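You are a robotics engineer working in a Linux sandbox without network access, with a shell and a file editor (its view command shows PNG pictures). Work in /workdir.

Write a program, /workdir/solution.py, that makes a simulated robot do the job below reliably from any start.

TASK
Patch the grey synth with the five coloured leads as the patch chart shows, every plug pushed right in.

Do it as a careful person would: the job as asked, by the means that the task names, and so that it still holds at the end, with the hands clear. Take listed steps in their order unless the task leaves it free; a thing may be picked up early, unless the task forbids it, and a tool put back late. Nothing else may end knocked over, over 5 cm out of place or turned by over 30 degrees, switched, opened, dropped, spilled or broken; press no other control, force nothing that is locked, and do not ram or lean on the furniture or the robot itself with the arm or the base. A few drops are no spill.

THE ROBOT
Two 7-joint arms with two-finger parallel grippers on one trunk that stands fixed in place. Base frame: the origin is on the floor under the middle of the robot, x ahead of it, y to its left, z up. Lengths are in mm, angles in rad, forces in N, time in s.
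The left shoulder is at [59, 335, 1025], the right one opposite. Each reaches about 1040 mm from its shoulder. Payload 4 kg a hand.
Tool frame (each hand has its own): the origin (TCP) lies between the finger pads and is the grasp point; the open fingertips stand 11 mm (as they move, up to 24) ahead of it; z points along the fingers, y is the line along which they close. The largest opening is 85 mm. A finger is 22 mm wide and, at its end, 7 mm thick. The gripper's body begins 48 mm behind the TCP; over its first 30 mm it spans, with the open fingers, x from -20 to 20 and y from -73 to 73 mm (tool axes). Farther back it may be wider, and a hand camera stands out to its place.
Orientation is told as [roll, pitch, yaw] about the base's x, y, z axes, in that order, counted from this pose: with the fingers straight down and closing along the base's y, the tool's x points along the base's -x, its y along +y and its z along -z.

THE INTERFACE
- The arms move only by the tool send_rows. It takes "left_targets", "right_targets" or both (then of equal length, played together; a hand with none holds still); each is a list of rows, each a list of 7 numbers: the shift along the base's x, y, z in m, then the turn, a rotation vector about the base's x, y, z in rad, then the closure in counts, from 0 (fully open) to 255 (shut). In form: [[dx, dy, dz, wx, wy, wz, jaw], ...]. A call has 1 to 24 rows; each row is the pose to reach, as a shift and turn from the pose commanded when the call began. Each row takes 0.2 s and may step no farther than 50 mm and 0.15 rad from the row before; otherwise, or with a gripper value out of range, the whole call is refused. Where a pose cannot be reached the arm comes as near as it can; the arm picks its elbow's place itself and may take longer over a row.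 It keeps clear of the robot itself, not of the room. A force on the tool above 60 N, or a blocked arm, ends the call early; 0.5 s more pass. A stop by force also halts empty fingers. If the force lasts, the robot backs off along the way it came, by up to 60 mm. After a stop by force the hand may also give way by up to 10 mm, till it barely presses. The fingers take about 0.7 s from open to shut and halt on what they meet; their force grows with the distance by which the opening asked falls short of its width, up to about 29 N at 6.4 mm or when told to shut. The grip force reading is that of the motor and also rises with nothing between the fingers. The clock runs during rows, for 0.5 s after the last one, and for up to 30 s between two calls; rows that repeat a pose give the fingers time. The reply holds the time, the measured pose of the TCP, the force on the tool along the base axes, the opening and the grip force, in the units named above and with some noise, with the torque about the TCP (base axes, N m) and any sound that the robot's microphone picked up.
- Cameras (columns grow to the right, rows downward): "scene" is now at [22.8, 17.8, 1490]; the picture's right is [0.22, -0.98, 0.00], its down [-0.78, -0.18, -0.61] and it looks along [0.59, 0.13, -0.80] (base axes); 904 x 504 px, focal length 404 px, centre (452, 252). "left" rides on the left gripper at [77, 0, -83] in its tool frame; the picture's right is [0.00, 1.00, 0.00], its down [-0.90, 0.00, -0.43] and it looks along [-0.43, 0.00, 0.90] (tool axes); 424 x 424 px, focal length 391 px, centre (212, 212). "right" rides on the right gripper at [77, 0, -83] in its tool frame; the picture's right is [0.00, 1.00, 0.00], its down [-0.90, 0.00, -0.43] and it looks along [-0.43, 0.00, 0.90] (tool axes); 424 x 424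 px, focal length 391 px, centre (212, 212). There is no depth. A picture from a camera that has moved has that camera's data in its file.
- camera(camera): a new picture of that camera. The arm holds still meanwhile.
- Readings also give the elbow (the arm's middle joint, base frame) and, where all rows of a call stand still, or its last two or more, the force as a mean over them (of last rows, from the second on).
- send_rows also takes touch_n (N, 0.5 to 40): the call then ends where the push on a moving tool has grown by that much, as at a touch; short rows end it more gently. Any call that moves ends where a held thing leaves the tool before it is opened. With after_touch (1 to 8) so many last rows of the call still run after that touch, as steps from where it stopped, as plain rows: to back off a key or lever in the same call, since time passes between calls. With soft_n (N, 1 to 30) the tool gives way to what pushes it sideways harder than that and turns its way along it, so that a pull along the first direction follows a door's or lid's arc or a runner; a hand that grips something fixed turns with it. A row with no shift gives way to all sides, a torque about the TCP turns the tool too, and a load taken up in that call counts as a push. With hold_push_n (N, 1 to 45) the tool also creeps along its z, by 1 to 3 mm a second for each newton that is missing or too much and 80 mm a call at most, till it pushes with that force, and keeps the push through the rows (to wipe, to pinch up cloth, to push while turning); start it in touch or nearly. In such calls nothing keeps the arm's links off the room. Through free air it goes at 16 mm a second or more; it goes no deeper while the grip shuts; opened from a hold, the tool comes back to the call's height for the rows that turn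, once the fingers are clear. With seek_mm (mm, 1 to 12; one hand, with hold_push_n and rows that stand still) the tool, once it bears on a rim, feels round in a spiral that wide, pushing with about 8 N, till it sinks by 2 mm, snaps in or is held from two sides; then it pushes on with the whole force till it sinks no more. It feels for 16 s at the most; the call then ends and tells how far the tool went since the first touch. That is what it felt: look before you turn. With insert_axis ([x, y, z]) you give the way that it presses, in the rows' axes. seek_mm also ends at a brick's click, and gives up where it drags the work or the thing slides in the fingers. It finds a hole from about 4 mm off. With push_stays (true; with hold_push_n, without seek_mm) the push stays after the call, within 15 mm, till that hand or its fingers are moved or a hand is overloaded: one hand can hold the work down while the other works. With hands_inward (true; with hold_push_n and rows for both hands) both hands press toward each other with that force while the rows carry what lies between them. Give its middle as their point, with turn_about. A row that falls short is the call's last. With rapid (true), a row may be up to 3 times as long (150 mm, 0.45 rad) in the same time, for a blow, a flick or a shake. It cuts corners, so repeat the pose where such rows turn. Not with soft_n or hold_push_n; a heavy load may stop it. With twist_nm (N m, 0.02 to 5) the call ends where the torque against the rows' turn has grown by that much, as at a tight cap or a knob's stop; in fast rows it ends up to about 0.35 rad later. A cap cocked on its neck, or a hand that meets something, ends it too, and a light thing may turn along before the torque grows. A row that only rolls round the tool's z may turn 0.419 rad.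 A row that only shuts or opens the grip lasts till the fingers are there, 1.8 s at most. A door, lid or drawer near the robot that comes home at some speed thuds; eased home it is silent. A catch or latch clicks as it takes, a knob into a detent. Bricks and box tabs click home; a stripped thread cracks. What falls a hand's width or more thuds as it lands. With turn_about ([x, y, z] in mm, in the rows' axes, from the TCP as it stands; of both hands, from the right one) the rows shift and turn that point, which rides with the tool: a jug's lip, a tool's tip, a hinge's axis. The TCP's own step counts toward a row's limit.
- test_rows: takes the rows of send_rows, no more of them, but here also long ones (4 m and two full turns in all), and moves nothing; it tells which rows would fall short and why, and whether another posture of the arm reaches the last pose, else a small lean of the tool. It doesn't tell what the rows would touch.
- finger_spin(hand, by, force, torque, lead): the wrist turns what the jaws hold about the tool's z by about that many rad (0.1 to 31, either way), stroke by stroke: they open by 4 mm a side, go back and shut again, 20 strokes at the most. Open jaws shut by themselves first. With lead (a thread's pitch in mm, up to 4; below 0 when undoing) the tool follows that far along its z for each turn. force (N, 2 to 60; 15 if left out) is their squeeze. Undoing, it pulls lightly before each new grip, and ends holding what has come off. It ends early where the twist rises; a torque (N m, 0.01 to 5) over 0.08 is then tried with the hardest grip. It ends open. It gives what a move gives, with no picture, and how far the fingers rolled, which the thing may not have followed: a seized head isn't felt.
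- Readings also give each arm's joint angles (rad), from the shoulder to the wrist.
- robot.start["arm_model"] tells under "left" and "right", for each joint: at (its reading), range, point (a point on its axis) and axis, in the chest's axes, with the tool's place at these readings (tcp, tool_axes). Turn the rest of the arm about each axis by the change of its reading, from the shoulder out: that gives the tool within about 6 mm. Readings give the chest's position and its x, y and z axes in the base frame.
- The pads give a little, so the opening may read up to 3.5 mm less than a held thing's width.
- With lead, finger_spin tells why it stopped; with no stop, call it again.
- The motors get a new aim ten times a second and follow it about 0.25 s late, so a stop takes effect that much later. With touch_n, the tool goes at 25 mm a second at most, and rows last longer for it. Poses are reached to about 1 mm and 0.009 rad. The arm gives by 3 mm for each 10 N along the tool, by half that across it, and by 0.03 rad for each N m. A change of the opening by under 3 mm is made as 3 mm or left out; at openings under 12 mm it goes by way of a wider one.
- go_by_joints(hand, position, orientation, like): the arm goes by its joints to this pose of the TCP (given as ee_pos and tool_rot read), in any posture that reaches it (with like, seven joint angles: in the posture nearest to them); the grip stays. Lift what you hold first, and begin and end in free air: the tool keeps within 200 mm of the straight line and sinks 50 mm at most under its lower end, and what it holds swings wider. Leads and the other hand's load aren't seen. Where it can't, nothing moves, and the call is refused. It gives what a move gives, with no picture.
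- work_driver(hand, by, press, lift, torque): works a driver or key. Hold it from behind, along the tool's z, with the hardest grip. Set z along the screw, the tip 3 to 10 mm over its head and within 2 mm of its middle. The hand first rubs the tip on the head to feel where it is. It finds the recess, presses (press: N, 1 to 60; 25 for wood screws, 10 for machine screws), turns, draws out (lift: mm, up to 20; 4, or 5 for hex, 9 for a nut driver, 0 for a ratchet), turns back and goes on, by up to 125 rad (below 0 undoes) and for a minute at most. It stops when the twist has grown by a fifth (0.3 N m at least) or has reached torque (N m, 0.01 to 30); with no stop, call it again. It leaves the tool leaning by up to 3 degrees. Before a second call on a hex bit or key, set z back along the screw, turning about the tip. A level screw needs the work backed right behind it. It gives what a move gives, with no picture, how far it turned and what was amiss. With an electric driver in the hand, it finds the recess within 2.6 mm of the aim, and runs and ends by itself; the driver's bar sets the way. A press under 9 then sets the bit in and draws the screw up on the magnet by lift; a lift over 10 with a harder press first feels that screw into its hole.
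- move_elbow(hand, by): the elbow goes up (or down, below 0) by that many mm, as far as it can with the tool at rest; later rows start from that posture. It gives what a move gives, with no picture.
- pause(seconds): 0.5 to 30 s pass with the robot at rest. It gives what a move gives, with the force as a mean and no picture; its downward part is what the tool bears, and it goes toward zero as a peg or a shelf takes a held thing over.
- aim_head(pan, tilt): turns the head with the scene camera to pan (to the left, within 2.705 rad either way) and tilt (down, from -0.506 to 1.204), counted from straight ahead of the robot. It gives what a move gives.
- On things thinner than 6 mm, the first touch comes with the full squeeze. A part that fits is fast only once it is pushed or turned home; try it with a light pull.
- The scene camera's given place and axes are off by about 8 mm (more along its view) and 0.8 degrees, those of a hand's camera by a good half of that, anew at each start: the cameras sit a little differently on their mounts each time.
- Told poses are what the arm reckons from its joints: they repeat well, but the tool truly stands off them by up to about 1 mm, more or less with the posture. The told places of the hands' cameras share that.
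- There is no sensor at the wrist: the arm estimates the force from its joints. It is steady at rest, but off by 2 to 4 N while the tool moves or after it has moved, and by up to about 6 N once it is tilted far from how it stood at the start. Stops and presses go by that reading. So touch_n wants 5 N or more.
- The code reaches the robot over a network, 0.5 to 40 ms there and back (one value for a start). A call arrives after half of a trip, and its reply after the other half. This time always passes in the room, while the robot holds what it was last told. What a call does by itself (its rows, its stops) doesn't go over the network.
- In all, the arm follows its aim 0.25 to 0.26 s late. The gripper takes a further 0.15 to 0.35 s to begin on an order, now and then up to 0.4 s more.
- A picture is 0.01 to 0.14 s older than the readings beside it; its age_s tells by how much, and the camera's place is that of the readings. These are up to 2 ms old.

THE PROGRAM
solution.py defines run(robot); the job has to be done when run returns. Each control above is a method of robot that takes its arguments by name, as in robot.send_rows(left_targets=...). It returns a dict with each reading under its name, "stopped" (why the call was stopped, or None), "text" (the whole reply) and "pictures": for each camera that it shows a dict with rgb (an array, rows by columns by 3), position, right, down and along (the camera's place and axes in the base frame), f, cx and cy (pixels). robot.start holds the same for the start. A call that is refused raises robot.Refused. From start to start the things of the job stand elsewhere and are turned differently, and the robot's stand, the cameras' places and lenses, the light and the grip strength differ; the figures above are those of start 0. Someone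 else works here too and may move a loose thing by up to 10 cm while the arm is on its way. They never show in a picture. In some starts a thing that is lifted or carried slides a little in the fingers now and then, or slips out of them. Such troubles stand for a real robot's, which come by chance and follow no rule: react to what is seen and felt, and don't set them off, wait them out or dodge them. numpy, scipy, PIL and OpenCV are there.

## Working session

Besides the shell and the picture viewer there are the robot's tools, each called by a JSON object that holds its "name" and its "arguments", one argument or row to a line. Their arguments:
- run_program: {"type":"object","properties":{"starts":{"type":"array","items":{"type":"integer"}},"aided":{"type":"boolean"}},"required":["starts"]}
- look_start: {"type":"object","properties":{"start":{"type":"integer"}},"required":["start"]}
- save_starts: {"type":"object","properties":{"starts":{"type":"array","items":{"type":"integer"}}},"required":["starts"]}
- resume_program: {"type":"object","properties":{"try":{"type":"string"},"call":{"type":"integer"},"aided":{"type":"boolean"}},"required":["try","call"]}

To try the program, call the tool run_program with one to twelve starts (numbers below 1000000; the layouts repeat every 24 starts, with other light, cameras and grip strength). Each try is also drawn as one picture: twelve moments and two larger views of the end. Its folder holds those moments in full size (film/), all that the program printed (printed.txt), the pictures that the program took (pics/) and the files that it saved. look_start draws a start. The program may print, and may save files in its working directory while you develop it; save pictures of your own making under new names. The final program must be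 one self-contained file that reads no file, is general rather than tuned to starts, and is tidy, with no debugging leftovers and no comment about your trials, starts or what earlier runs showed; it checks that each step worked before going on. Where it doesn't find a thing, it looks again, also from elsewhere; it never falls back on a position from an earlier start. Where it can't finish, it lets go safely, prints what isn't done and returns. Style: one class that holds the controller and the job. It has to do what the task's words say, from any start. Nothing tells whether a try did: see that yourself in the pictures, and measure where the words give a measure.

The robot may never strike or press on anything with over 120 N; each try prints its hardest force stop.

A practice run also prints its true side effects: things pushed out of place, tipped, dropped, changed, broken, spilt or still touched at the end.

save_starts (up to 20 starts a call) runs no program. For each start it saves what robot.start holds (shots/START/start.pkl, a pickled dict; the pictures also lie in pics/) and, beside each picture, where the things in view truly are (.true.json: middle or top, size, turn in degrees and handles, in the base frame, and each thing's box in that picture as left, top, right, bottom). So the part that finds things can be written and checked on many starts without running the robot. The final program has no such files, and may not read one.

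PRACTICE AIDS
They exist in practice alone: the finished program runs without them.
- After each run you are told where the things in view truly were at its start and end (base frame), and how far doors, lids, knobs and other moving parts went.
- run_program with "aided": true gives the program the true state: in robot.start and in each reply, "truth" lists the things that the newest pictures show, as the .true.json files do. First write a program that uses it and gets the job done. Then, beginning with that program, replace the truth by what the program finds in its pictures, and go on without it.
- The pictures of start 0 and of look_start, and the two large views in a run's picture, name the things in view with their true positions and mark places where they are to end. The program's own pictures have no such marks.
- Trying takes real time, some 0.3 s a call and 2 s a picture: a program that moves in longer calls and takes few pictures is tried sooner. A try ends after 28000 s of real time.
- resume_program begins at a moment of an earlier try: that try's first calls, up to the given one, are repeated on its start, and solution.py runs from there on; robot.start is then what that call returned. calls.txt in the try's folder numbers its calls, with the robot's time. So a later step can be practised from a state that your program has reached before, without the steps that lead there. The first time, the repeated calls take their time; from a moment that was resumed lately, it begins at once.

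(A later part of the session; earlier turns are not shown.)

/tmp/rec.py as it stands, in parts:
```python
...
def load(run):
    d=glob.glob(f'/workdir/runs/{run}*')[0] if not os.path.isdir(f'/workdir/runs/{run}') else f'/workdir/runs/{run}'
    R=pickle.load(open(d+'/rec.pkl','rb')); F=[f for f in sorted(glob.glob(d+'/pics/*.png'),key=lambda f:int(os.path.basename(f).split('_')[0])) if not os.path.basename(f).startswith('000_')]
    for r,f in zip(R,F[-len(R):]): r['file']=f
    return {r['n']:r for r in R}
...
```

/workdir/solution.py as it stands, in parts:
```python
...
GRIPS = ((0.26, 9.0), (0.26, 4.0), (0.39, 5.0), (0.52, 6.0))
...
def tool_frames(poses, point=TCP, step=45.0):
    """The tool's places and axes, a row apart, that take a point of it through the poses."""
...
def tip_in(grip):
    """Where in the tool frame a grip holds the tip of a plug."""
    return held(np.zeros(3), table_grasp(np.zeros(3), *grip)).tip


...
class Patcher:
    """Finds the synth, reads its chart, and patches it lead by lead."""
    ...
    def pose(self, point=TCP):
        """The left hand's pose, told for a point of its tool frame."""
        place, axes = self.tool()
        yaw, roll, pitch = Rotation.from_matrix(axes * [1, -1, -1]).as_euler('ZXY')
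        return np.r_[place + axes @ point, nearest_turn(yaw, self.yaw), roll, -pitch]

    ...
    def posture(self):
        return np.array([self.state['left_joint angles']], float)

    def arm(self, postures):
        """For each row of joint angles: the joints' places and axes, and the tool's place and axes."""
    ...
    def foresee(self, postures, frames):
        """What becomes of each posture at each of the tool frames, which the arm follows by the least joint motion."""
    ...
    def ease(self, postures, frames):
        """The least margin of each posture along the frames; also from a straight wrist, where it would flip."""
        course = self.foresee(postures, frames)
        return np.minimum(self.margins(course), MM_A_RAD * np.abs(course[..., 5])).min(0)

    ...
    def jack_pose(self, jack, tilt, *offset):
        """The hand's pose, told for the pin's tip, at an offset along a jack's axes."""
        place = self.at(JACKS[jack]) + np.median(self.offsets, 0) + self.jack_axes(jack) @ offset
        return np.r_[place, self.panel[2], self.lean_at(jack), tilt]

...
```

```bash
cd /workdir && cat src/c_see.py src/d_map.py
```

```text
    # ------------------------------------------------------------------ pictures

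    def look(self, camera='left'):
        """A new picture, with its colour cast taken out."""
        picture = self.robot.camera(camera=camera)['pictures'][camera]
        rgb = np.asarray(picture['rgb'], np.float32)
        grey = rgb.mean(2)
        neutral = (grey > 40) & (grey < 235) & (np.ptp(rgb, axis=2) < 0.25 * grey)
        if neutral.sum() > 500:
            rgb = rgb / np.median(rgb[neutral] / grey[neutral][:, None], 0)
        return SimpleNamespace(
            rgb=cv2.GaussianBlur(rgb, (0, 0), 0.6), on_hand=camera == 'left', tool=self.tool(),
            place=np.array(picture['position'], float), f=picture['f'],
            axes=np.array([picture['right'], picture['down'], picture['along']], float).T,
            centre=np.array([picture['cx'], picture['cy']]) - 0.5)

    def look_from(self, *stations, then=()):
        """Pictures with the hand's camera at each station (x, y, z, yaw, tilt), ready for the poses to follow."""
        self.jaw, views = OPEN, []
        for station in stations:
            self.fly(camera_pose(*station), *then)
            views.append(self.look())
        return views

    def project(self, view, points):
        """The pixels (column, row) at which a view shows points."""
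        seen = (points - view.place) @ view.axes
        if view.on_hand:
            seen = (seen - self.mount[:3]) @ Rotation.from_rotvec(self.mount[3:]).as_matrix()
        return view.centre + view.f * seen[..., :2] / np.maximum(seen[..., 2:], 1)

    # ------------------------------------------------------------------ the synth

    def at(self, places):
        """Base coordinates of places (u, d, h)."""
        x, y, yaw = self.panel
        return [x, y, TABLE] + np.asarray(places, float) @ [ahead(yaw - np.pi / 2), -ahead(yaw), UP]

    def local(self, points):
        """The places (u, d, h) of points in base coordinates."""
        x, y, yaw = self.panel
        return (np.asarray(points, float) - [x, y, TABLE]) @ np.transpose([ahead(yaw - np.pi / 2), -ahead(yaw), UP])

    def best_pose(self, view, parts, poses):
        """The pose (x, y, yaw) at which a model fits a view best, refined from the best of those given; its score.

        Each part is a set of points (ahead, left, height), an image and the weight of its mean at these points.
        """
        for size in (1, 0.5, 0.25, 0):
            scores = np.concatenate([
                sum(weight * sample(image, self.project(view, placed(points + TABLE * UP, some))).mean(1)
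                    for points, image, weight in parts)
                for some in batches(poses)])
            best = poses[np.argsort(-scores)[:300]]
            poses = np.unique((best[:, None] + size * grid(*[span(1, 1)] * 3) * [4, 2, 0.024]).reshape(-1, 3), axis=0)
        return best[0], scores.max()

    def match_synth(self, view, poses):
        """Fits the synth to a view: a bluish box with brown cheeks, a pale band and two rows of dark jacks."""
        red, green, blue = cv2.split(view.rgb)
        warm, light = (red - blue) / (red + blue + 20), np.log((green + 5) / (np.median(green) + 5))
        brown = np.clip(warm / 0.2, 0, 1) * np.clip((red - green) / (red + green + 20) / 0.08, 0, 1)
        bluish = np.clip(-warm / 0.06, -1, 1)
        cheeks = np.r_[grid(np.linspace(5, 90, 7), (-153, 153), [100]), grid([-1], (-153, 153), np.linspace(10, 90, 7))]
        beside = np.r_[grid((15, 45, 80), (-140, 140), [97]), grid([0], (-140, 140), (20, 50, 80))]
        along = span(135, 45)
        upper, lower = np.r_[grid((8, 88), along, [97]), grid([0], along, [64])], grid([0], along, (12, 52))
        jacks = JACKS[:, [1, 0, 2]] * [1, -1, 1]
        return self.best_pose(view, (
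            (cheeks, brown, 1), (beside, brown, -0.7), (upper, bluish, 0.4), (lower, bluish, -0.4),
            (jacks, light, -1.5), (np.r_[jacks + [0, 14, 0], jacks - [0, 14, 0]], light, 1.5)), poses)

    def read_chart(self, view):
        """Which jacks the chart's drawing of the panel joins by each colour; None if it doesn't read clearly."""
        def drawn(places):
            down = CHART_SCALE * (JACKS[0, 2] - places[:, 2])
            return np.c_[-down * np.sin(CHART_LEAN), -CHART_SCALE * places[:, 0],
                         CHART_HEIGHT - down * np.cos(CHART_LEAN)]
        fits, _, saturation = tints(view.rgb)
        grey = view.rgb.mean(2)
        light = grey / cv2.medianBlur(np.clip(grey, 1, 255).astype(np.uint8), 41)
        marked = np.maximum.reduce([*fits.values(), np.clip(2.2 - 2.5 * light, 0, 1)])
        bluish = np.clip((view.rgb[..., 2] - view.rgb[..., 0]) / (grey + 10) / 0.15, 0, 1) * (1 - marked)
        dots = np.concatenate([JACKS + [u, 0, h] for u, h in ((0, 0), (3, 0), (-3, 0), (0, 3), (0, -3))])
        band, paper = grid((-138, -104, 124, 138), [0], (68, 82)), grid((-138, -124, 104, 140), [0], (30, 44))
        parts = ((drawn(dots), marked, 1), (drawn(JACKS + [19, 0, 0]), marked, -0.5),
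                 (drawn(band), bluish, 0.4), (drawn(paper), bluish, -0.4))
        pose, score = self.best_pose(view, parts, grid(range(780, 1060, 8), range(-100, 480, 6), span(0.42, 0.06)))
        pixels = self.project(view, placed(drawn(dots) + TABLE * UP, pose)[0])
        fits['white'] = np.clip(2.5 * light - 1.6, 0, 1) * (saturation < 0.2)
        patch = {}
        for colour, fit in fits.items():
            rows = sample(fit, pixels).reshape(-1, 2, len(JACKS) // 2).mean(0)
            second, first = np.sort(rows)[:, -2:].T
            if score < 0.7 or (first < 0.4).any() or (second > first / 2).any():
                return None
            patch[colour] = (int(rows[0].argmax()), int(rows[1].argmax()) + len(JACKS) // 2)
        self.chart = pose
        return patch if len(set(sum(patch.values(), ()))) == 2 * len(patch) else None

    def find_patch(self, overview):
        """Reads the chart until two pictures agree."""
        self.chart = self.panel + [220, 0, 0]
        readings = [self.read_chart(overview)]
        for aside, back in ((0, 330), (-70, 340), (70, 340), (-140, 360), (140, 360), (0, 300)):
            station = (self.chart[0] - back, min(self.chart[1] + aside, self.wall - 120), TABLE + 430, 0, 1.05)
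            patch = self.read_chart(*self.look_from(station))
            if patch and patch in readings:
                return patch
            readings.append(patch)
        raise RuntimeError('the chart could not be read')

    def find_edges(self, view):
        """The x of the bright table's front edge and the y of its left one, where the wall is."""
        def darkest_step(xs, ys, axis, inward):
            points = grid(xs, ys, [TABLE]).reshape(len(xs), len(ys), 3)
            inside, outside = (sample(light, self.project(view, points + way * np.array(inward))) for way in (1, -1))
            return np.median(inside - outside, 1 - axis).argmax()
        light = np.log(view.rgb.mean(2) + 5)
        xs, ys = np.arange(250, self.panel[0] - 150, 2), np.arange(self.panel[1] + 200, 700, 2)
        front = xs[darkest_step(xs, self.panel[1] + span(220, 10), 0, (7, 0, 0))]
        return np.array([front, ys[darkest_step(front + np.arange(20, 400, 10), ys, 1, (0, -7, 0))]])

    def plugs_shown(self, view):
        """The filled jacks where a view shows the plug; white is too like the panel to be told."""
        fits, barrel = tints(view.rgb)[0], grid([0], (6, 14, 22), [0])
        return {jack for jack, colour in self.filled.items() if colour in fits
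                and sample(fits[colour], self.project(view, self.at(JACKS[jack] + barrel))).mean() > 0.6}

    def sight_jacks(self, view, reach=4):
        """The pixel of each empty jack that shows within reach of where it is expected."""
        across, step = span(7 + reach, 0.25), 0.25
        patch = grid(across, [0], across)
        ring = np.clip((np.hypot(*np.meshgrid(span(7, step), span(7, step))) - 5.5) / 0.8 + 0.5, 0, 1)
        grey, found = view.rgb.mean(2), {}
        for jack in set(range(len(JACKS))) - self.plugs_shown(view):
            pixels = self.project(view, self.at(JACKS[jack] + patch))
            if pixels.min() < 0 or pixels.max() > len(grey) - 1:
                continue
            fit = cv2.matchTemplate(sample(grey, pixels).reshape(len(across), -1), ring.astype(np.float32),
                                    cv2.TM_CCOEFF_NORMED)
            best = np.unravel_index(fit.argmax(), fit.shape)
            if fit.max() > 0.7 and 0 < min(best) and max(best) < len(fit) - 1:
                u, h = np.array(ndimage.center_of_mass(np.maximum(fit - fit.max() + 0.04, 0))) * step - reach
                found[jack] = self.project(view, self.at(JACKS[jack] + [u, 0, h]))
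        return found

    def fit_panel(self, views, reach, doubts):
        """Fits the panel's pose and the camera's seat, which are unsure by the doubts, to the jacks in some views.

        Gives by how many pixels each sighted jack then misses.
        """
        def misses(change):
            self.panel, self.mount = np.split(before + change * doubts, [3])
            jacks = self.at(JACKS)
            return np.concatenate([self.project(view, jacks[jack]) - pixel for view, jack, pixel in sighted] + [change])
        before = np.r_[self.panel, self.mount]
        sighted = [(view, *sighting) for view in views for sighting in self.sight_jacks(view, reach).items()]
        fit = least_squares(misses, np.zeros(len(doubts)), loss='soft_l1')
        return np.hypot(*misses(fit.x)[:-len(doubts)].reshape(-1, 2).T)

    def follow_panel(self, *views):
        """Takes up small shifts of the synth. Tells whether its jacks and plugs are still about where they were."""
        self.note('', setattr(self, 'p0', self.panel), quiet=True)
        self.fit_panel(views, 7, SHIFTED)
        misses = self.fit_panel(views, 7, SHIFTED)
        self.note('   follow', (self.panel - self.p0) * [1, 1, 100], misses)
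        plugs = sum(len(self.plugs_shown(view)) for view in views)
        return len(misses) + plugs > len(views) and np.mean(np.r_[misses, 0] < 2.5) > 0.6

    def panel_station(self, u, yaw):
        """A station from which the hand's camera sees a part of the panel as squarely as the arm allows."""
        stations = [(*self.at([u, d, 215]), yaw, tilt) for d, tilt in ((110, 0.78), (90, 0.67), (70, 0.55))]
        return next((station for station in stations if self.reaches(camera_pose(*station))), stations[-1])

    def measure_panel(self):
        """From a rough pose of the synth, measures its jacks with the hand's camera. Tells whether they showed."""
        enough = (len(JACKS) - len(self.filled)) / 3
        views = self.look_from((*self.at([0, 180, 420]), self.panel[2], 0.78))
        self.panel, score = self.match_synth(views[0], self.panel + grid(span(64, 8), span(56, 4), span(0.16, 0.04)))
        self.note('far', self.panel, round(score, 2), len(self.sight_jacks(views[0], 6)))
        if len(self.fit_panel(views, 6, SHIFTED)) < enough:
            return False
        views += self.look_from(*[self.panel_station(u, self.panel[2] / 2 + turn)
                                  for u, turn in ((-70, 0), (0, -0.5), (0, 0.5), (70, 0))])
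        self.fit_panel(views, 9, UNKNOWN)
        misses = self.fit_panel(views, 5, UNKNOWN)
        self.note('near', self.panel, self.mount, len(misses), np.percentile(np.r_[misses, 0], [50, 90, 100]))
        return (misses < 1.5).sum() > enough * len(views)

    def find_panel(self):
        """Finds the synth with the head camera, trying each likely place with the hand's. Gives the head's view."""
        for pan, hand_y in ((0.25, PARKED[1]), (0.05, PARKED[1]), (0.4, -100)):
            self.fly(np.r_[PARKED[0], hand_y, PARKED[2:]])
            self.state = self.robot.aim_head(pan=pan, tilt=0.85)
            overview, untried = self.look('scene'), grid(range(480, 880, 10), range(-200, 520, 5), span(0.7, 0.07))
            for _ in range(2):
                rough, score = self.match_synth(overview, untried)
                self.note('head', rough, round(score, 2))
                if score < 0.5:
                    break
                self.panel, untried = rough, untried[np.linalg.norm(untried[:, :2] - rough[:2], axis=1) > 60]
                self.edge, self.wall = corner = self.find_edges(overview)
                if self.measure_panel():
                    self.edge, self.wall = corner + (self.panel - rough)[:2]
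                    return overview
        raise RuntimeError('the synth was not found')

    def stands_out(self, view, jack):
        """How far the outline of the plug in a jack shows out from where it is when right in; zero if it is hidden."""
        middle, forward, step, reach = self.at(JACKS[jack] + [0, BARREL_FRONT, 0]), ahead(self.panel[2]), 0.25, 12
        side = np.cross(forward, middle - view.place)
        slant = (middle - view.place) @ forward / np.linalg.norm(side)
        along, across = np.meshgrid(span(26, step), span(9, step), indexing='ij')
        rim = slant * np.sqrt(np.maximum(PLUG_RADIUS ** 2 - across ** 2, 0))
        outline = (rim > 0) & (along < BARREL_FRONT + rim) & ((along > BARREL_BACK - rim) | (np.abs(across) < 3))
        places = grid(span(26 + reach, step), span(13, step)).reshape(-1, len(span(13, step)), 2)
        pixels = self.project(view, middle + places @ [forward, unit(side)])
        fits = {colour: sample(fit, pixels) for colour, fit in tints(view.rgb)[0].items()}
        light = np.log(sample(view.rgb.mean(2), pixels) + 5)
        own = fits.pop(self.filled[jack], (light - np.percentile(light, 35, 1, keepdims=True)) / 0.25)
        patch = np.where(np.max([*fits.values()], 0) > 0.5, 0.6, np.clip(own, 0.5, 0.7))
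        fit = cv2.matchTemplate(np.float32(patch), np.float32(outline), cv2.TM_CCOEFF_NORMED).max(1)
        return reach - step * fit.argmax() if fit.max() > 0.6 else 0.0
    # ------------------------------------------------------------------ the leads on the table

    def read_map(self, layer, points):
        """The values of one of the map's layers at points on the table."""
        return sample(layer, points[..., :2] - self.map.corner)

    def draw_map(self, view, fresh=0.0):
        """Enters a view in the map where no view has looked more steeply down, and in a cone fresh wide."""
        pixels = self.project(view, self.map.points).astype(np.float32)
        rows, columns = (np.indices(view.rgb.shape[:2]) - view.centre[::-1, None, None]) / view.f
        clear = np.uint8((rows < 0.09) | (np.abs(columns) < 0.3))
        hidden = [grid((-161, 161), (3, -102), (0, 102))]
        hidden += [JACKS[jack] + grid((-8, 8), (0, 42), (-8, 8)) for jack in self.filled]
        for box in hidden:
            cv2.fillConvexPoly(clear, cv2.convexHull(np.int32(self.project(view, self.at(box)).round())), 0)
        seen = cv2.remap(clear, pixels, None, cv2.INTER_NEAREST) > 0
        rgb = cv2.remap(view.rgb, pixels, None, cv2.INTER_LINEAR, borderMode=cv2.BORDER_REPLICATE)
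        layers, hue, saturation = tints(rgb)
        layers['white'] = np.clip(3 - 10 * saturation, 0, 1) * bright_strips(
            rgb.mean(2), np.maximum.reduce([*layers.values()]), seen & (self.map.points[..., 0] > self.edge + 12))
        tan = np.uint8((saturation > 0.3) & (np.abs(hue - 28) < 13) & seen & (self.map.points[..., 0] > self.edge + 25))
        layers['foreign'] = cv2.dilate(cv2.erode(tan, np.ones((7, 7))), np.ones((35, 35)))
        slant = np.linalg.norm(self.map.points[..., :2] - view.place[:2], axis=2) / (view.place[2] - TABLE)
        better = seen & (slant < np.maximum(self.map.slant, fresh))
        self.map.slant[better] = slant[better]
        for name, layer in layers.items():
            self.map.layers.setdefault(name, np.zeros(seen.shape, np.float32))[better] = layer[better]

    def survey(self, number):
        """Maps the table round the synth, a pixel to the mm. Tells whether the synth is where it was.

        The first of the surveys begins a new map; the others are drawn over it.
        """
        if number == 0:
            corner = np.round(self.panel[:2]) - [400, 450]
            x, y = np.meshgrid(np.arange(620) + corner[0], np.arange(900) + corner[1])
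            self.map = SimpleNamespace(corner=corner, layers={}, slant=np.full(x.shape, np.inf),
                                       points=np.dstack([x, y, np.full(x.shape, TABLE + PLUG_RADIUS)]))
        self.map.slant += 10
        apart, out, height = SURVEYS[number]
        places = self.at([(-apart, out, height), (0, out + 30, height), (apart, out, height)])
        places[:, 1] = np.clip(places[:, 1], -150, self.wall - 110)
        views = self.look_from(*[(*place, 0, 0.52) for place in places[::1 if self.pose()[1] > self.panel[1] else -1]])
        for view in views:
            self.draw_map(view)
        return any(self.sight_jacks(view) or len(self.plugs_shown(view)) > 1 for view in views)

    def match_plug(self, colour, poses):
        """How well a plug of that colour fits the map at each pose (x, y, yaw)."""
        barrel = grid(np.linspace(-15.5, 11.5, 10), (-4.5, -2, 0, 2, 4.5))
        tail = grid(np.arange(-40, -18, 3), [0])
        sides = grid(np.linspace(-15, 11, 8), (-7.5, 7.5))
        ends = np.r_[grid((14.5, 17, 21), (-4.5, -3, 3, 4.5)), grid((-19, -23, -27), (-6, 6))]
        return sum(weight * self.read_map(self.map.layers[colour], placed(points, poses)).mean(1)
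                   for points, weight in ((barrel, 0.75), (tail, 0.25), (sides, -0.4), (ends, -0.6)))

    def loose_plugs(self, colour):
        """The plugs of that colour that the map shows on the table."""
        thick = cv2.blur(self.map.layers[colour], (9, 9)) > 0.7
        thick &= cv2.blur(self.map.layers[colour], (35, 35)) < 0.62
        spots = self.map.points[::2, ::2, :2][thick[::2, ::2]]
        if not len(spots):
            return []
        poses = np.array([(x, y, yaw) for x, y in spots for yaw in np.arange(0, 2 * np.pi, np.pi / 15)])
        scores = np.concatenate([self.match_plug(colour, some) for some in batches(poses)])
        plugs = []
        while len(plugs) < 2 - list(self.filled.values()).count(colour) and scores.max() > 0.35:
            pose = poses[scores.argmax()]
            for size in (1, 0.25):
                trials = pose + size * grid(span(3, 1), span(3, 1), span(0.16, 0.04))
                fits = self.match_plug(colour, trials)
                pose = trials[fits.argmax()]
            along, aside = relative(poses, pose)
            scores[(np.abs(along) < 25) & (np.abs(aside) < 9)] = 0
            if fits.max() > 0.5:
                plugs.append(SimpleNamespace(colour=colour, pose=pose, score=fits.max()))
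        return plugs

    def mapped_points(self, colour):
        """The x and y of points on the lead of that colour."""
        mask = cv2.morphologyEx(np.uint8(self.map.layers[colour] > 0.45), cv2.MORPH_OPEN, np.ones((2, 2)))
        _, labels, stats, _ = cv2.connectedComponentsWithStats(mask)
        solid = (mask > 0) & (stats[labels, cv2.CC_STAT_AREA] > 30) & (self.map.points[..., 0] > self.edge + 10)
        return self.map.points[::2, ::2, :2][solid[::2, ::2]]

    def cord_pieces(self, colour):
        """Poses (x, y, yaw) on straight pieces of the cord of that colour, each in one of its two directions."""
        line, sides = grid(span(12, 3), [0]), grid(span(12, 4), (-4.5, 4.5))
        spots = self.mapped_points(colour)
        poses = np.array([(x, y, yaw) for x, y in spots for yaw in span(np.pi / 2, np.pi / 30)[1:]]).reshape(-1, 3)
        fits = sum(weight * self.read_map(self.map.layers[colour], placed(points, poses)).mean(1)
                   for points, weight in ((line, 1), (sides, -1)))
        pieces = []
        while fits.max(initial=0) > 0.55:
            pieces.append(poses[fits.argmax()])
            fits[np.linalg.norm(poses[:, :2] - pieces[-1][:2], axis=1) < 7] = 0
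        return pieces
```

```bash
cd /workdir && cat src/e_plan.py src/z_dbg.py mk.sh; cat seg.sh dg.sh mkres.py
```

```text
    # ------------------------------------------------------------------ choosing what to do

    def reaches(self, pose, point=TCP):
        """Whether the arm can put a point of the tool at a pose, and keep off the wall."""
        axes = hand_axes(*pose[3:])
        place = pose[:3] - axes @ point
        return (WRIST_RANGE[0] < np.linalg.norm(place + axes @ WRIST - SHOULDER) < WRIST_RANGE[1]
                and (place + self.outline @ axes.T)[:, 1].max() < self.wall - 6)

    def collides(self, pose):
        """Whether a hand pose is out of reach or meets something."""
        points = pose[:3] + self.outline @ hand_axes(*pose[3:]).T
        u, d, h = self.local(points).T
        hit = (np.abs(u) < SYNTH_HALF_WIDTH + 4) & (d < 5) & (d > -SYNTH_DEPTH - 4) & (h < SYNTH_HEIGHT + 4)
        for jack in self.filled:
            hit |= (np.abs(u - JACKS[jack, 0]) < 12) & (d > 0) & (d < 42) & (h < JACKS[jack, 2] + 9)
        hit |= (h < 85) & (self.read_map(self.map.layers['foreign'], points) > 0.5)
        return hit.any() or not self.reaches(pose)

    def grasp_for(self, pose, grips=GRIPS):
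        """The first of the grips that the hand can take at a pose (x, y, yaw); None if it can take none."""
        return next((grasp for grip in grips if not self.collides(grasp := table_grasp(pose, *grip))), None)

    @staticmethod
    def clearance(pose, points, own=False, front=15):
        """The distance from the axis of a plug at that pose, up to front, to the nearest of the points on a lead."""
        along, aside = relative(points, pose)
        distance = np.hypot(along - np.clip(along, -10, front), aside)
        itself = (np.abs(aside) < 4) & (along > 10) & (along < PIN_TIP + 4)
        if own:
            itself |= (along < BARREL_FRONT + 4) & (np.abs(aside) < 9.5 + 0.6 * np.maximum(-20 - along, 0))
        return distance[~itself].min(initial=100)

    def room_at(self, plug, colours=COLOURS, front=15):
        """The clearance of a loose plug from the leads named."""
        return min(self.clearance(plug.pose, self.mapped_points(colour), colour == plug.colour, front)
                   for colour in colours)

    def failures(self, colour, pose):
        """How often a lead has been tried for at that place."""
        return sum(other == colour and np.linalg.norm(place[:2] - pose[:2]) < 12 for other, place in self.attempts)

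    def empty_jacks(self, colour):
        return [jack for jack in self.patch[colour] if jack not in self.filled]

    def on_table(self, u, d, turn=0.0):
        """The pose (x, y, yaw) at a place by the synth, turned to the left from facing it."""
        return np.r_[self.at([u, d, 0])[:2], self.panel[2] + turn]

    def facing(self, u, d, h, tilt=HANG_TILT):
        """The hand's pose at a place by the synth, facing it."""
        return np.r_[self.at([u, d, h]), self.panel[2], 0, tilt]

    def loop_shape(self, colour):
        """Points below a lead once it has both its plugs in."""
        left, right = np.sort(JACKS[list(self.patch[colour]), 0])
        middle, half = (left + right) / 2, max(16, 0.27 * (right - left))
        depth = 166 - 0.0015 * (right - left) ** 2
        corners = ((left, 0), (left, 45), (middle - half, depth - 35), (middle, depth),
                   (middle + half, depth - 35), (right, 45), (right, 0))
        return polyline(*[self.on_table(*corner)[:2] for corner in corners])

    def unfit(self, colour, pose):
        """The cost of laying a plug at a pose (x, y, yaw), whatever other leads lie there."""
        if self.grasp_for(pose, GRIPS[:1]) is None or pose[0] < self.edge + 55:
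            return 2.0
        unseen = not np.isfinite(self.read_map(self.map.slant, placed(grid((-20, 20), (-20, 20)), pose))).all()
        return 0.3 * unseen + 0.4 * self.failures(colour, pose) + max(0, abs(self.local([*pose[:2], 0])[0]) - 220) / 100

    def landings(self, colour, jack):
        """Ways to lay down a hanging lead's far plug as the other goes to a jack: its pose, the cost and the path."""
        home, across = JACKS[jack, 0], JACKS[sum(self.patch[colour]) - jack, 0] - JACKS[jack, 0]
        for side, apart, d in grid((-1, 1), range(110, 201, 15), range(130, 221, 30)):
            u = home + side * (apart + 24)
            over = d - HANGS_BEHIND
            path = [self.facing(u, over, HANG_HEIGHT), self.facing(u - side * 10, over, HANGS_BELOW - 12),
                    self.facing((u + home) / 2 - side * 10, (over + 50) / 2, HANGS_BELOW - 90)]
            pose = self.on_table(home + side * apart, d, -side * np.arctan2(apart, 180 - d))
            if np.hypot(apart + BOOT_END, d - 40) < LEASH and self.reaches(path[0], tip_in(GRIPS[0])):
                kink = max(0, -side * across - 40) / 150      # a cord that is taken back across stays by the panel
                tried = sum(np.exp(-np.linalg.norm(place - path[0]) / 50)
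                            for other, place in self.drapes if other == colour)
                yield pose, self.unfit(colour, pose) + kink + tried + (abs(apart - 170) + abs(d - 190)) / 600, path

    def grips_at(self, jack, filled):
        """The grips with which the arm can push a plug into a jack between the filled ones."""
        lean = lean_for(jack, frozenset(filled))
        place = self.at(JACKS[jack] - [0, PIN_LENGTH + 6, 0])
        return [grip for grip in GRIPS
                if lean is not None and self.reaches(np.r_[place, self.panel[2], lean, grip[0]], tip_in(grip))]

    def ready_plugs(self, colour, grips=GRIPS, beside=COLOURS):
        """The loose plugs of a lead that the hand can take from between the leads named, the freest first.

        A plug that was draped lies on top of the other leads, so that they may pass under its pin.
        """
        front, needed = (0, ROOM - 6) if len(self.empty_jacks(colour)) == 1 else (15, ROOM - 3)
        plugs = [plug for plug in self.loose_plugs(colour) if self.grasp_for(plug.pose, grips) is not None
                 and self.failures(colour, plug.pose) < 2 and self.room_at(plug, beside, front) > needed]
        return sorted(plugs, key=lambda plug: self.failures(colour, plug.pose) - min(self.room_at(plug), 30) / 20
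                      + np.abs(self.grasp_for(plug.pose, grips)[3:]) @ [0.05, 0, 0.5])

    def plan(self, colours):
        """Of the loose leads, the one to take now, its first jack and the path that lays down its other plug.

        That begins the order in which plugs are least likely to lie under or beside other leads.
        """
        def risks(colour, poses, doubt):
            """Poses by leads by (as it lies, once it is patched): the risk that it is in the fingers' way."""
            table = np.reshape([[(risk(self.clearance(pose, lying[other], other == colour), doubt),
                                  risk(self.clearance(pose, loops[other]), doubt + 4)) for other in COLOURS]
                                for pose in poses], (-1, len(COLOURS), 2))
            return table * [1, 0.9]
        lying = {colour: self.mapped_points(colour) for colour in COLOURS}
        loops = {colour: self.loop_shape(colour) for colour in COLOURS}
        taking, laying = {}, {}
        for colour in colours:
            taking[colour] = risks(colour, [plug.pose for plug in self.ready_plugs(colour, beside=[colour])], 2)
            for jack in self.patch[colour]:
                ways = list(self.landings(colour, jack))
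                table = risks(colour, [way[0] for way in ways], 7)
                table[:, COLOURS.index(colour)] = 0
                laying[jack] = table, np.array([way[1] for way in ways]), [way[2] for way in ways]

        @cache
        def awkward(jack, filled):
            """The cost of getting at a jack between the filled ones."""
            return min((0.1 * bool(lean_for(jack, filled)) + tilt / 2 for tilt, _ in self.grips_at(jack, filled)),
                       default=np.inf)

        @cache
        def best(left):
            """The cost of patching the leads that are left, and the first step."""
            if not left:
                return 0, None
            done = [int(colour in colours and colour not in left) for colour in COLOURS]
            filled = frozenset(self.filled).union(*(self.patch[colour] for colour in colours if colour not in left))
            options = []
            for colour in left:
                freeing = taking[colour][:, range(len(COLOURS)), done].max(1).min(initial=1)
                cost = freeing * (0.3 + 0.08 * len(left)) + 0.15 * len(left) * self.setbacks[colour]
                cost += best(tuple(other for other in left if other != colour))[0]
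                for one, two in permutations(self.patch[colour]):
                    table, costs, paths = laying[one]
                    costs = costs + table[:, range(len(COLOURS)), done].max(1)
                    if paths and two not in filled:
                        reaching = awkward(one, filled) + awkward(two, filled | {one})
                        options.append((cost + reaching + costs.min(), (colour, one, paths[costs.argmin()])))
            return cheapest(options)
        cost, step = best(tuple(colours))
        self.note('plan cost', round(cost, 2))
        if cost == np.inf:
            raise RuntimeError('the hand cannot get at all the jacks')
        return step

    def plug_behind(self, colour, place):
        """Where the plug lies that a pull at a place on a lead draws first; if none shows, the lead's far end."""
        points = self.mapped_points(colour)
        ends = [plug.pose[:2] for plug in self.loose_plugs(colour)]
        return min(ends, key=lambda end: np.linalg.norm(end - place),
                   default=points[np.linalg.norm(points - place, axis=1).argmax()])

    def outward(self, colour, pose):
        """The direction square to a lead's cord at a pose (x, y, yaw), away from the lead's other leg."""
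        along, aside = relative(self.mapped_points(colour), pose)
        return ahead(pose[2] - np.copysign(np.pi / 2, aside[np.hypot(along, aside) < 80].sum()))[:2]

    def pinches(self, colour, near=None):
        """For each leg of a lead: the cost and the grasp of the pinch on its cord where the fingers have most room."""
        points = np.concatenate([self.mapped_points(other) for other in COLOURS])
        ends = np.reshape([plug.pose[:2] for plug in self.loose_plugs(colour)], (-1, 2))
        legs = {}
        for piece in self.cord_pieces(colour):
            along, aside = relative(points, piece)
            distance = np.hypot(np.maximum(np.abs(along) - 6, 0), aside)
            left, right = (distance[side * aside > 4 + along ** 2 / 60].min(initial=25) for side in (1, -1))
            shift = np.clip((min(left, 19) - min(right, 19)) / 2, -3.5, 3.5)
            room, leg = min(left - shift, right + shift), np.linalg.norm(ends - piece[:2], axis=1).min(initial=200)
            if room < 11 or leg < 40 or piece[0] < self.edge + 15:
                continue
            for turn in (0, np.pi):
                grasp = self.grasp_for(piece + shift * ahead(piece[2] + np.pi / 2) + turn * UP, CORD_GRIPS)
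                if grasp is not None and (near is None or np.linalg.norm((grasp - near)[:4] * [1, 1, 0, 20]) < 30):
                    cost = self.failures(colour, grasp) - room / 12 + grasp[5] + 0.2 * abs(grasp[3]) + leg / 200
                    legs.setdefault(self.outward(colour, piece)[1] > 0, []).append((cost, grasp))
        return [cheapest(options) for options in legs.values()]

    def tow_from(self, colour, grasp):
        """The cost and the hand's poses of the low tow from a pinch that is likeliest to leave a plug lying free.

        The cord is drawn back from the plug, then aside. Away from its other leg, that also parts the two plugs.
        """
        others = np.concatenate([self.mapped_points(other) for other in COLOURS if other != colour])
        points, tree = np.r_[others, self.mapped_points(colour)], KDTree(others)
        pinch = shifted(grasp, FINGERTIP)[:2]
        leg, outward = self.plug_behind(colour, pinch) - pinch, self.outward(colour, np.r_[pinch, grasp[3]])
        options = []
        for back, on, out in grid((10, 40, 70, 100), range(-150, 61, 30), span(255, 30)):
            corners = pinch + np.array([(0, 0), (-back, 0), (on, out)]) @ [unit(leg), outward]
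            if corners[1, 0] < min(pinch[0] - 25, TOW_LIMIT) or corners[2, 0] < self.edge + 25:
                continue
            lag = unit(unit(leg) - 0.7 * unit(corners[2] - corners[1]))       # the stiff cord trails only a little
            plug = np.r_[corners[2] + np.linalg.norm(leg) * lag, heading(lag)]
            track = polyline(*corners, step=10)
            crossings = (tree.query(np.r_[track, track + leg])[0] < 8).sum()
            cost = self.unfit(colour, plug) + 2 * risk(self.clearance(plug, points) - 10, 10)
            options.append((cost + np.clip((130 - out) / 150, 0, 1.5) + 0.02 * (crossings + len(track)), corners))
        for cost, corners in sorted(options, key=lambda option: option[0]):
            way = [grasp + np.r_[corner - pinch, TOW_HEIGHT, 0, 0, 0] for corner in corners]
            if not any(map(self.collides, polyline(*way, step=40))):
                return cost, way
        return np.inf, None

    def tow_for(self, colour, near=None):
        """The best pinch on a lead's cord, then the hand's poses that tow it; None if there is none."""
        options = []
        for cost, grasp in self.pinches(colour, near):
            towing, way = self.tow_from(colour, grasp)
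            if way:
                options.append((cost / 2 + towing, [grasp, *way]))
        return cheapest(options)[1]


import pickle as _pk, time as _tm, traceback as _tb
np.set_printoptions(precision=2, suppress=True, linewidth=220, legacy='1.25')
class _Robot:
    def __init__(s, r): s.r = r; s.start = r.start; s.Refused = r.Refused; s.n = 0; s.log = open('log.txt', 'w'); s.rec = []; s.truth = {}; s.state = None; s.t0 = _tm.time()
    def __getattr__(s, k):
        f = getattr(s.r, k)
        def g(**kw):
            r = f(**kw); s.n += 1
            if k == 'move_elbow': print('   [%d] elbow' % s.n, s.state and s.state['left_elbow'], r['left_elbow'], np.subtract(r['left_ee_pos'], s.state['left_ee_pos']) if s.state else '', r['text'][:0], file=s.log, flush=True)
            if k == 'go_by_joints':
                d = np.array(r['left_joint angles']) - kw['like']
                if np.abs(d).max() > 0.15: print('   [%d] JOINTS OFF' % s.n, np.array(kw['like']), d, file=s.log, flush=True)
            extra = [l[:130] for l in r['text'].split('\n') if l != 'heard: snap' and any(w in l for w in ('heard', 'leant', 'short', 'block', 'left the', 'slid', 'could not'))]
            if extra or r.get('stopped'): print('   [%d]' % s.n, (r.get('stopped') or '')[:110], extra, file=s.log, flush=True)
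            if 'left_ee_pos' in r: s.state = {a: b for a, b in r.items() if a not in ('pictures', 'truth')}
            if k == 'camera':
                s.truth = r.get('truth') or []
                s.rec.append(dict(n=s.n, cam=kw['camera'], pic={a: b for a, b in r['pictures'][kw['camera']].items() if a != 'rgb'}, truth=s.truth, state=s.state))
            return r
        return g
class _Dbg(Patcher):
    def note(s, *a, quiet=False): quiet or print('[%d]' % s.robot.n, *a, file=s.robot.log, flush=True)
    def uv(s, p): return (*s.local([*p[:2], 0])[:2].round().astype(int).tolist(), round(np.degrees(nearest_turn(p[2] - s.panel[2], 0))))
    def next_step(s):
        s.note('loose', ' '.join(c[0].upper() + str(s.uv(p.pose)) for c in COLOURS for p in s.loose_plugs(c)))
        col = {'red': (255, 0, 0), 'green': (0, 255, 0), 'blue': (60, 60, 255), 'yellow': (255, 255, 0), 'white': (255, 255, 255), 'foreign': (90, 0, 90)}
        V = sum(s.map.layers[k][..., None] * np.array(col[k]) for k in col) + (s.map.slant < 99)[..., None] * 40
        cv2.imwrite('map%03d.png' % s.robot.n, np.clip(V, 0, 255).astype(np.uint8).transpose(1, 0, 2)[::-1, ::-1, ::-1])
        t = _tm.process_time(); r = Patcher.next_step(s); s.note('plan cost time', round(_tm.process_time() - t, 1)); return r
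    def look(s, camera='left'):
        v = Patcher.look(s, camera); s.robot.rec[-1].update(panel=s.panel, mount=s.mount, filled=dict(s.filled), jaw=s.jaw, wall=s.wall, edge=s.edge)
        if s.jaw == SHUT and 0:
            p, R = s.tool()
            for t in s.robot.truth:
                if t['name'].endswith('plug') and np.linalg.norm(t['centre'] - p) < 35: s.note('   true in hand', R.T @ (t['centre'] - p), t['yaw'], t['tilt'])
        return v
    def send(s, rows, **k):
        a, A = s.tool(); want = s.foresee(s.posture(), [(a + 1000 * np.array(r[:3]), Rotation.from_rotvec(r[3:6]).as_matrix() @ A) for r in rows])[-1, 0] if len(rows) > 4 and 'turn_about' not in k else None
        Patcher.send(s, rows, **k)
        if want is not None and not s.state['stopped'] and np.abs(s.posture()[0] - want).max() > 0.3: s.note('   MISPREDICTED', want, s.posture()[0])
    def travel(s, *a, **k):
        ok = Patcher.travel(s, *a, **k)
        if not ok and (s.state['stopped'] or k.get('rest', 1)): s.note('   NOT ARRIVED', np.array(a[-1]), s.pose(k.get('point', TCP)), np.array(s.state['left_joint angles']), s.state['left_elbow'])
        s.elbow = max(getattr(s, 'elbow', -999), s.state['left_elbow'][1] - s.wall) if s.chart is not None else -999
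        return ok
def run(robot):
    r = _Robot(robot); p = _Dbg(r)
    try: p.run()
    except Exception: _tb.print_exc(file=r.log); print('EXC')
    p.note('end', p.state['time_s'], 'real', round(_tm.time() - r.t0), 'elbow', round(getattr(p, 'elbow', 0)), len(p.filled)); print('filled', len(p.filled), 'time', p.state['time_s'], 'attempts', len(p.attempts))
    _pk.dump(r.rec, open('rec.pkl', 'wb'))
cd /workdir
python3 - "$1" <<'PY'
import glob,re,sys
final=sys.argv[1]=='final'
parts=[open(f).read().strip('\n') for f in sorted(glob.glob('src/[a-y]_*.py'))]
s='\n\n'.join(parts)+'\n'
if final: s=re.sub(r'(?m)^ *self\.note\(.*\n','',s)
else: s+=open('src/z_dbg.py').read()
open('solution.py','w').write(s)
PY
python3 -m pyflakes solution.py 2>/dev/null; python3 -c "import solution"
# usage: seg.sh RUN_startN from to
awk -v a=$2 -v b=$3 '{ if (match($0,/\[[0-9]+\]/)) n=substr($0,RSTART+1,RLENGTH-2)+0; if (n>=a && n<=b) print }' runs/$1/log.txt | grep -v -E "plan cost|posture|took" | cut -c1-${4:-210}
# usage: dg.sh RUN starts...  only the unusual lines
W=${W:-120} H=400 sh lg.sh "$@" | grep -v -E "\] == (red|green|blue|white|yellow) [0-9]|panel|inspect|\] end|^\[[24]\] NOT ARR" | awk '/ probe /{n++; if(n>2) next} !/ probe /{if(n>2) print "   (" n " probes)"; n=0} {print}'
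# usage: mkres.py RUN_startN call body.py  -> solution.py = debug build + experiment
import sys,pickle,subprocess,re
run,call,body=sys.argv[1],int(sys.argv[2]),open(sys.argv[3]).read()
subprocess.run('sh mk.sh',shell=True)
R=[r for r in pickle.load(open(f'runs/{run}/rec.pkl','rb')) if r['n']<=call][-1]
s=int(re.findall(r'start(\d+)',run)[0])%24
M=pickle.load(open(f'shots/{s}/start.pkl','rb'))['arm_model']
open('solution.py','a').write(f'''

class _Exp(_Dbg):
    def patch_all(s):
        s.robot.start = dict(s.robot.start, arm_model={dict(left=M['left'])!r})
        s.panel, s.mount, s.filled, s.wall, s.edge = np.array({list(map(float,R['panel']))}), np.array({list(map(float,R['mount']))}), {dict(R['filled'])!r}, {float(R['wall'])}, {float(R['edge'])}
        s.patch = {{'red':(0,9),'yellow':(4,7),'green':(5,10),'blue':(3,11),'white':(6,13)}}; s.chart = 0
'''+''.join('        '+l+'\n' for l in body.splitlines())+'''
    def run(s): s.patch_all()
_Dbg = _Exp
''')
```

```bash
cd /workdir && sh seg.sh 033_start150376 385 450 260
```

```text
[387] tow 2.8 [-119.  111.] [-119.  111.] [-122.  121.] [-240.   53.]
[396]    MISPREDICTED [ 0.94  0.14  0.33  2.06  0.47  0.57 -0.97] [ 1.24  0.15  0.69  2.07  0.34  0.54 -0.84]
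[400] loose R(-92, 82, -73) R(-211, 0, -16)
[400] == red 9 (-211, 0, -16) room 100 landing [-222.   45.  360.]
[403] close [((-92, 82, -73), 0.94, 20), ((-211, 0, -17), 0.98, 100)] 1
[408] down [ 0.09 -0.19 -0.04 -0.   -0.    0.01] [-0.3 -0.3  1.3]
[410] shut 12.1
[418]    follow [ 0.11 -0.08 -0.09] [0.24 0.13 0.1  0.19]
   [419] elbow [206.9, 175.0, 1387.3] [216.9, 199.0, 1393.1] [-0.2 -0.2 -0.1] 
   [421] elbow [285.9, 383.0, 1375.9] [283.1, 357.1, 1380.9] [-0.4 -0.1 -0.1] 
   [423] elbow [293.8, 396.9, 1367.9] [292.9, 367.9, 1373.2] [-0.5 -0.1 -0.5] 
[428]  probe 0.0 0.0 0.27 [ 4.64 -0.16 -0.28] [-3.8  0.6 -0.5] roll -0.52
[429]  push 12.0 [ 8.4  -0.2  -0.02] [-6.2  0.6  0.2] 
   [430] stopped in row 3 (left hand): the arm was blocked (upper arm on something outside); the commanded pose is now  ['the left upper arm leant on something, up to 33 N', 'stopped in row 3 (left hand): the arm was blocked (upper arm on something outside); t
[430]  push 12.0 [ 9.06 -0.35  0.35] [-1.1  0.2 -0.8] 
[431]  push 16.0 [ 9.08 -0.38  0.25] [-6.2 -0.3  2.3] 
   [432] stopped in row 2 (left hand): the arm was blocked (upper arm on something outside); the commanded pose is now  ['the left upper arm leant on something, up to 26 N', 'stopped in row 2 (left hand): the arm was blocked (upper arm on something outside); t
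[432]  push 16.0 [ 8.9  -0.36  0.32] [-0.7  1.1  0.3] 
   [433]  ['the left upper arm leant on something, up to 10 N']
[433]  push 19.5 [ 8.99 -0.4   0.28] [-7.5  1.2  2.3] 
   [434] stopped in row 2 (left hand): the arm was blocked (upper arm on something outside); the commanded pose is now  ['the left upper arm leant on something, up to 29 N', 'stopped in row 2 (left hand): the arm was blocked (upper arm on something outside); t
[434]  push 19.5 [ 8.75 -0.42  0.28] [-1.1 -1.2  0.7] 
[435]  push 22.0 [ 8.8  -0.37  0.29] [-4.8 -0.5  1.4] 
   [436] stopped in row 4 (left hand): the arm was blocked (upper arm on something outside); the commanded pose is now  ['the left upper arm leant on something, up to 63 N', 'stopped in row 4 (left hand): the arm was blocked (upper arm on something outside); t
   [437] stopped in row 4 (left hand): the arm was blocked (upper arm on something outside); the commanded pose is now  ['the left upper arm leant on something, up to 61 N', 'stopped in row 4 (left hand): the arm was blocked (upper arm on something outside); t
   [438]  ['the left upper arm leant on something, up to 6 N']
[439]    follow [ 0.13 -0.2   0.05] [0.26 0.14 0.08 0.12]
   [440] elbow [202.0, 163.2, 1384.0] [209.0, 181.1, 1389.0] [0.2 0.  0.2] 
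   [442] elbow [281.0, 366.0, 1381.0] [274.9, 339.9, 1386.1] [-0.1 -0.1  0.7] 
   [444] elbow [291.2, 406.8, 1368.0] [290.1, 387.8, 1373.0] [0.  0.3 0. ] 
[444]    stalled [ 0.1  0.5 -1.8] 12.1
   [446] elbow [289.0, 388.1, 1373.1] [287.2, 356.1, 1377.9] [-0.1 -0.4  0.1] 
```

```bash
cd /workdir && sh mk.sh && grep -n posture runs/033_start150376/log.txt | tail -12 && cat > t_elb.py <<'EOF'
import pickle, numpy as np, sys
from solution import *
import solution as S
np.set_printoptions(precision=2, suppress=True, linewidth=200)
run='033_start150376'
R=[r for r in pickle.load(open(f'runs/{run}/rec.pkl','rb')) if r['n']<=418][-1]
st=pickle.load(open('shots/16/start.pkl','rb'))
class Rb: start=st
p=Patcher(Rb); p.state=R['state']; p.panel=R['panel']; p.filled=R['filled']; p.wall=R['wall']; p.edge=R['edge']
print(R['n'], p.panel, p.filled, p.wall, p.posture(), st['arm_model']['left']['range'])
tip=tip_in(GRIPS[0]); jack=9
poses=[p.pose(tip), p.jack_pose(jack,0.27,-14,0,62), p.jack_pose(jack,0.27,-12,0,0), p.jack_pose(jack,0.27,20,0,0), p.jack_pose(jack,0.34,20,0,0), p.jack_pose(jack,0.20,20,0,0)]
frames=tool_frames(poses,tip)
q=p.posture()
def null(q):
    joints,spins,tcp,tool=p.arm(q)
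    E=np.concatenate([np.cross(spins,tcp[:,None]-joints)/1000,spins],2)[0]
    return np.linalg.svd(E.T)[2][-1]
for sgn in (1,-1):
    q=p.posture(); n=null(q)*sgn
    for k in range(14):
        c=p.foresee(q,frames)
        print(sgn,k,q[0],p.arm(q)[0][0,3].round(),'ease',p.ease(q,frames).round(),'end',c[-3,0],p.arm(c[-3])[0][0,3].round())
        m=null(q); n=m*np.sign(m@n)
        q=p.foresee(q+0.25*n,frames[:1])[-1]
EOF
python3 t_elb.py
```

```text
188:[400]    posture -97 -> 15 [ 0.17  0.53  0.47  1.98 -0.88  0.51  1.21]
217:[453]    posture -14 -> 19 [ 0.07  0.58 -0.33  2.42 -0.68 -0.61  0.4 ]
218:[456]    posture 21 -> 34 [ 0.56  0.66 -0.2   2.34 -0.94 -0.77  0.28]
219:[459]    posture 38 -> 59 [ 0.8   0.73 -0.21  2.03 -1.39 -0.76  0.6 ]
223:[466]    posture 40 -> 65 [-0.05  0.06 -0.05  2.15 -0.    0.41  0.01]
228:[469]    posture -74 -> 19 [ 0.86  1.02  1.4   1.85 -0.7   1.26 -1.55]
240:[507]    posture -36 -> 63 [ 0.99  0.48  0.1   1.56  0.49  0.84 -1.19]
244:[510]    posture 27 -> 30 [ 0.46  0.69  0.54  1.68 -0.31  1.22 -2.84]
257:[539]    posture 13 -> 19 [ 0.06  0.58 -0.33  2.42 -0.68 -0.61  0.4 ]
258:[542]    posture 21 -> 34 [ 0.56  0.65 -0.2   2.34 -0.94 -0.77  0.28]
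259:[545]    posture 36 -> 59 [ 0.8   0.73 -0.21  2.03 -1.39 -0.76  0.6 ]
262:[549]    posture -25 -> 65 [-0.05 -0.03 -0.01  1.65 -0.    1.52  0.04]
418 [610.5  143.43   0.03] {13: 'white', 6: 'white', 10: 'green', 5: 'green', 11: 'blue', 3: 'blue', 7: 'yellow', 4: 'yellow'} 495.7029555908635 [[ 0.84  0.53  0.53  2.08 -0.36  0.22 -0.11]] [[-3.05433, 3.05433], [-2.19911, 2.19911], [-3.05433, 3.05433], [0.03491, 2.53073], [-3.05433, 3.05433], [-2.04204, 2.04204], [-3.05433, 3.05433]]
1 0 [ 0.84  0.53  0.53  2.08 -0.36  0.22 -0.11] [ 207.  174. 1387.] ease [-38.] end [-0.39  0.9  -0.6   1.92 -0.68  0.08  0.62] [ 360.  459. 1290.]
1 1 [ 0.9   0.54  0.61  2.09 -0.53  0.24  0.04] [ 201.  162. 1384.] ease [-25.] end [-0.35  0.88 -0.54  1.92 -1.02  0.11  0.94] [ 359.  446. 1297.]
1 2 [ 0.96  0.56  0.69  2.09 -0.69  0.27  0.2 ] [ 196.  149. 1379.] ease [26.] end [-0.2   0.82 -0.3   1.93 -1.4   0.27  1.24] [ 358.  395. 1315.]
1 3 [ 1.02  0.59  0.79  2.09 -0.85  0.31  0.35] [ 190.  132. 1373.] ease [61.] end [ 0.07  0.78  0.08  1.94 -1.56  0.53  1.31] [ 357.  315. 1322.]
1 4 [ 1.09  0.63  0.9   2.09 -0.99  0.37  0.48] [ 184.  112. 1363.] ease [45.] end [ 0.27  0.81  0.38  1.94 -1.64  0.73  1.3 ] [ 356.  253. 1314.]
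1 5 [ 1.16  0.68  1.02  2.1  -1.12  0.46  0.6 ] [ 176.   87. 1348.] ease [26.] end [ 0.41  0.86  0.59  1.95 -1.68  0.88  1.28] [ 356.  208. 1298.]
1 6 [ 1.22  0.76  1.16  2.1  -1.23  0.57  0.68] [ 168.   57. 1327.] ease [8.] end [ 0.51  0.91  0.76  1.95 -1.72  1.01  1.25] [ 356.  172. 1279.]
1 7 [ 1.28  0.85  1.3   2.1  -1.32  0.7   0.75] [ 162.   26. 1297.] ease [-6.] end [ 0.58  0.97  0.89  1.96 -1.75  1.12  1.23] [ 356.  144. 1259.]
1 8 [ 1.31  0.96  1.43  2.1  -1.39  0.85  0.79] [ 160.   -5. 1260.] ease [-10.] end [ 0.64  1.03  1.01  1.96 -1.79  1.23  1.21] [ 356.  118. 1235.]
1 9 [ 1.33  1.08  1.56  2.1  -1.45  1.01  0.81] [ 161.  -31. 1216.] ease [-6.] end [ 0.7   1.11  1.12  1.96 -1.82  1.34  1.18] [ 357.   94. 1207.]
1 10 [ 1.33  1.21  1.68  2.1  -1.51  1.18  0.82] [ 167.  -52. 1167.] ease [5.] end [ 0.74  1.19  1.24  1.96 -1.87  1.46  1.14] [ 357.   72. 1174.]
1 11 [ 1.31  1.34  1.8   2.1  -1.56  1.35  0.82] [ 177.  -64. 1116.] ease [19.] end [ 0.77  1.29  1.35  1.96 -1.92  1.58  1.09] [ 358.   55. 1137.]
1 12 [ 1.28  1.46  1.92  2.1  -1.6   1.53  0.81] [ 193.  -68. 1064.] ease [34.] end [ 0.79  1.39  1.46  1.96 -1.98  1.71  1.04] [ 359.   42. 1095.]
1 13 [ 1.24  1.58  2.04  2.1  -1.65  1.69  0.79] [ 211.  -63. 1014.] ease [13.] end [ 0.8   1.49  1.57  1.96 -2.04  1.83  0.97] [ 360.   36. 1052.]
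-1 0 [ 0.84  0.53  0.53  2.08 -0.36  0.22 -0.11] [ 207.  174. 1387.] ease [-38.] end [-0.39  0.9  -0.6   1.92 -0.68  0.08  0.62] [ 360.  459. 1290.]
-1 1 [ 0.8   0.51  0.46  2.08 -0.19  0.21 -0.28] [ 210.  184. 1390.] ease [-45.] end [-0.4   0.91 -0.63  1.92 -0.42  0.06  0.37] [ 360.  464. 1287.]
-1 2 [ 0.75  0.51  0.4   2.08 -0.02  0.21 -0.44] [ 215.  194. 1392.] ease [-61.] end [-0.41  0.91 -0.65  1.92 -0.2   0.06  0.16] [ 360.  468. 1285.]
-1 3 [ 0.7   0.5   0.33  2.08  0.15  0.21 -0.6 ] [ 219.  204. 1393.] ease [-74.] end [-0.42  0.92 -0.66  1.92 -0.01  0.06 -0.03] [ 360.  471. 1283.]
-1 4 [ 0.65  0.49  0.25  2.08  0.32  0.22 -0.77] [ 223.  214. 1395.] ease [-85.] end [-0.43  0.92 -0.67  1.92  0.16  0.06 -0.19] [ 360.  474. 1282.]
-1 5 [ 0.59  0.49  0.17  2.07  0.48  0.24 -0.92] [ 229.  225. 1396.] ease [-95.] end [-0.43  0.93 -0.68  1.92  0.31  0.06 -0.35] [ 361.  477. 1280.]
-1 6 [ 0.52  0.49  0.08  2.07  0.64  0.26 -1.07] [ 234.  237. 1396.] ease [-105.] end [-0.44  0.93 -0.69  1.92  0.45  0.07 -0.48] [ 361.  479. 1279.]
-1 7 [ 0.44  0.49 -0.03  2.07  0.79  0.29 -1.21] [ 242.  251. 1396.] ease [-114.] end [-0.45  0.94 -0.71  1.92  0.58  0.07 -0.61] [ 361.  482. 1277.]
-1 8 [ 0.34  0.5  -0.15  2.06  0.93  0.34 -1.34] [ 250.  268. 1395.] ease [-122.] end [-0.45  0.94 -0.72  1.91  0.7   0.08 -0.73] [ 361.  485. 1275.]
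-1 9 [ 0.24  0.51 -0.3   2.06  1.05  0.39 -1.45] [ 261.  287. 1392.] ease [-131.] end [-0.46  0.95 -0.73  1.91  0.82  0.09 -0.84] [ 361.  488. 1273.]
-1 10 [ 0.13  0.54 -0.45  2.06  1.16  0.47 -1.54] [ 273.  309. 1387.] ease [-140.] end [-0.47  0.96 -0.76  1.91  0.95  0.1  -0.96] [ 361.  493. 1270.]
-1 11 [ 0.02  0.58 -0.61  2.05  1.25  0.55 -1.61] [ 288.  333. 1379.] ease [-150.] end [-0.49  0.97 -0.79  1.91  1.08  0.12 -1.08] [ 361.  500. 1265.]
-1 12 [-0.09  0.64 -0.78  2.05  1.33  0.66 -1.66] [ 305.  359. 1366.] ease [-162.] end [-0.52  1.   -0.84  1.91  1.23  0.17 -1.21] [ 361.  511. 1256.]
-1 13 [-0.18  0.71 -0.94  2.05  1.4   0.78 -1.7 ] [ 325.  386. 1347.] ease [-175.] end [-0.57  1.06 -0.94  1.91  1.39  0.25 -1.33] [ 362.  533. 1236.]
```

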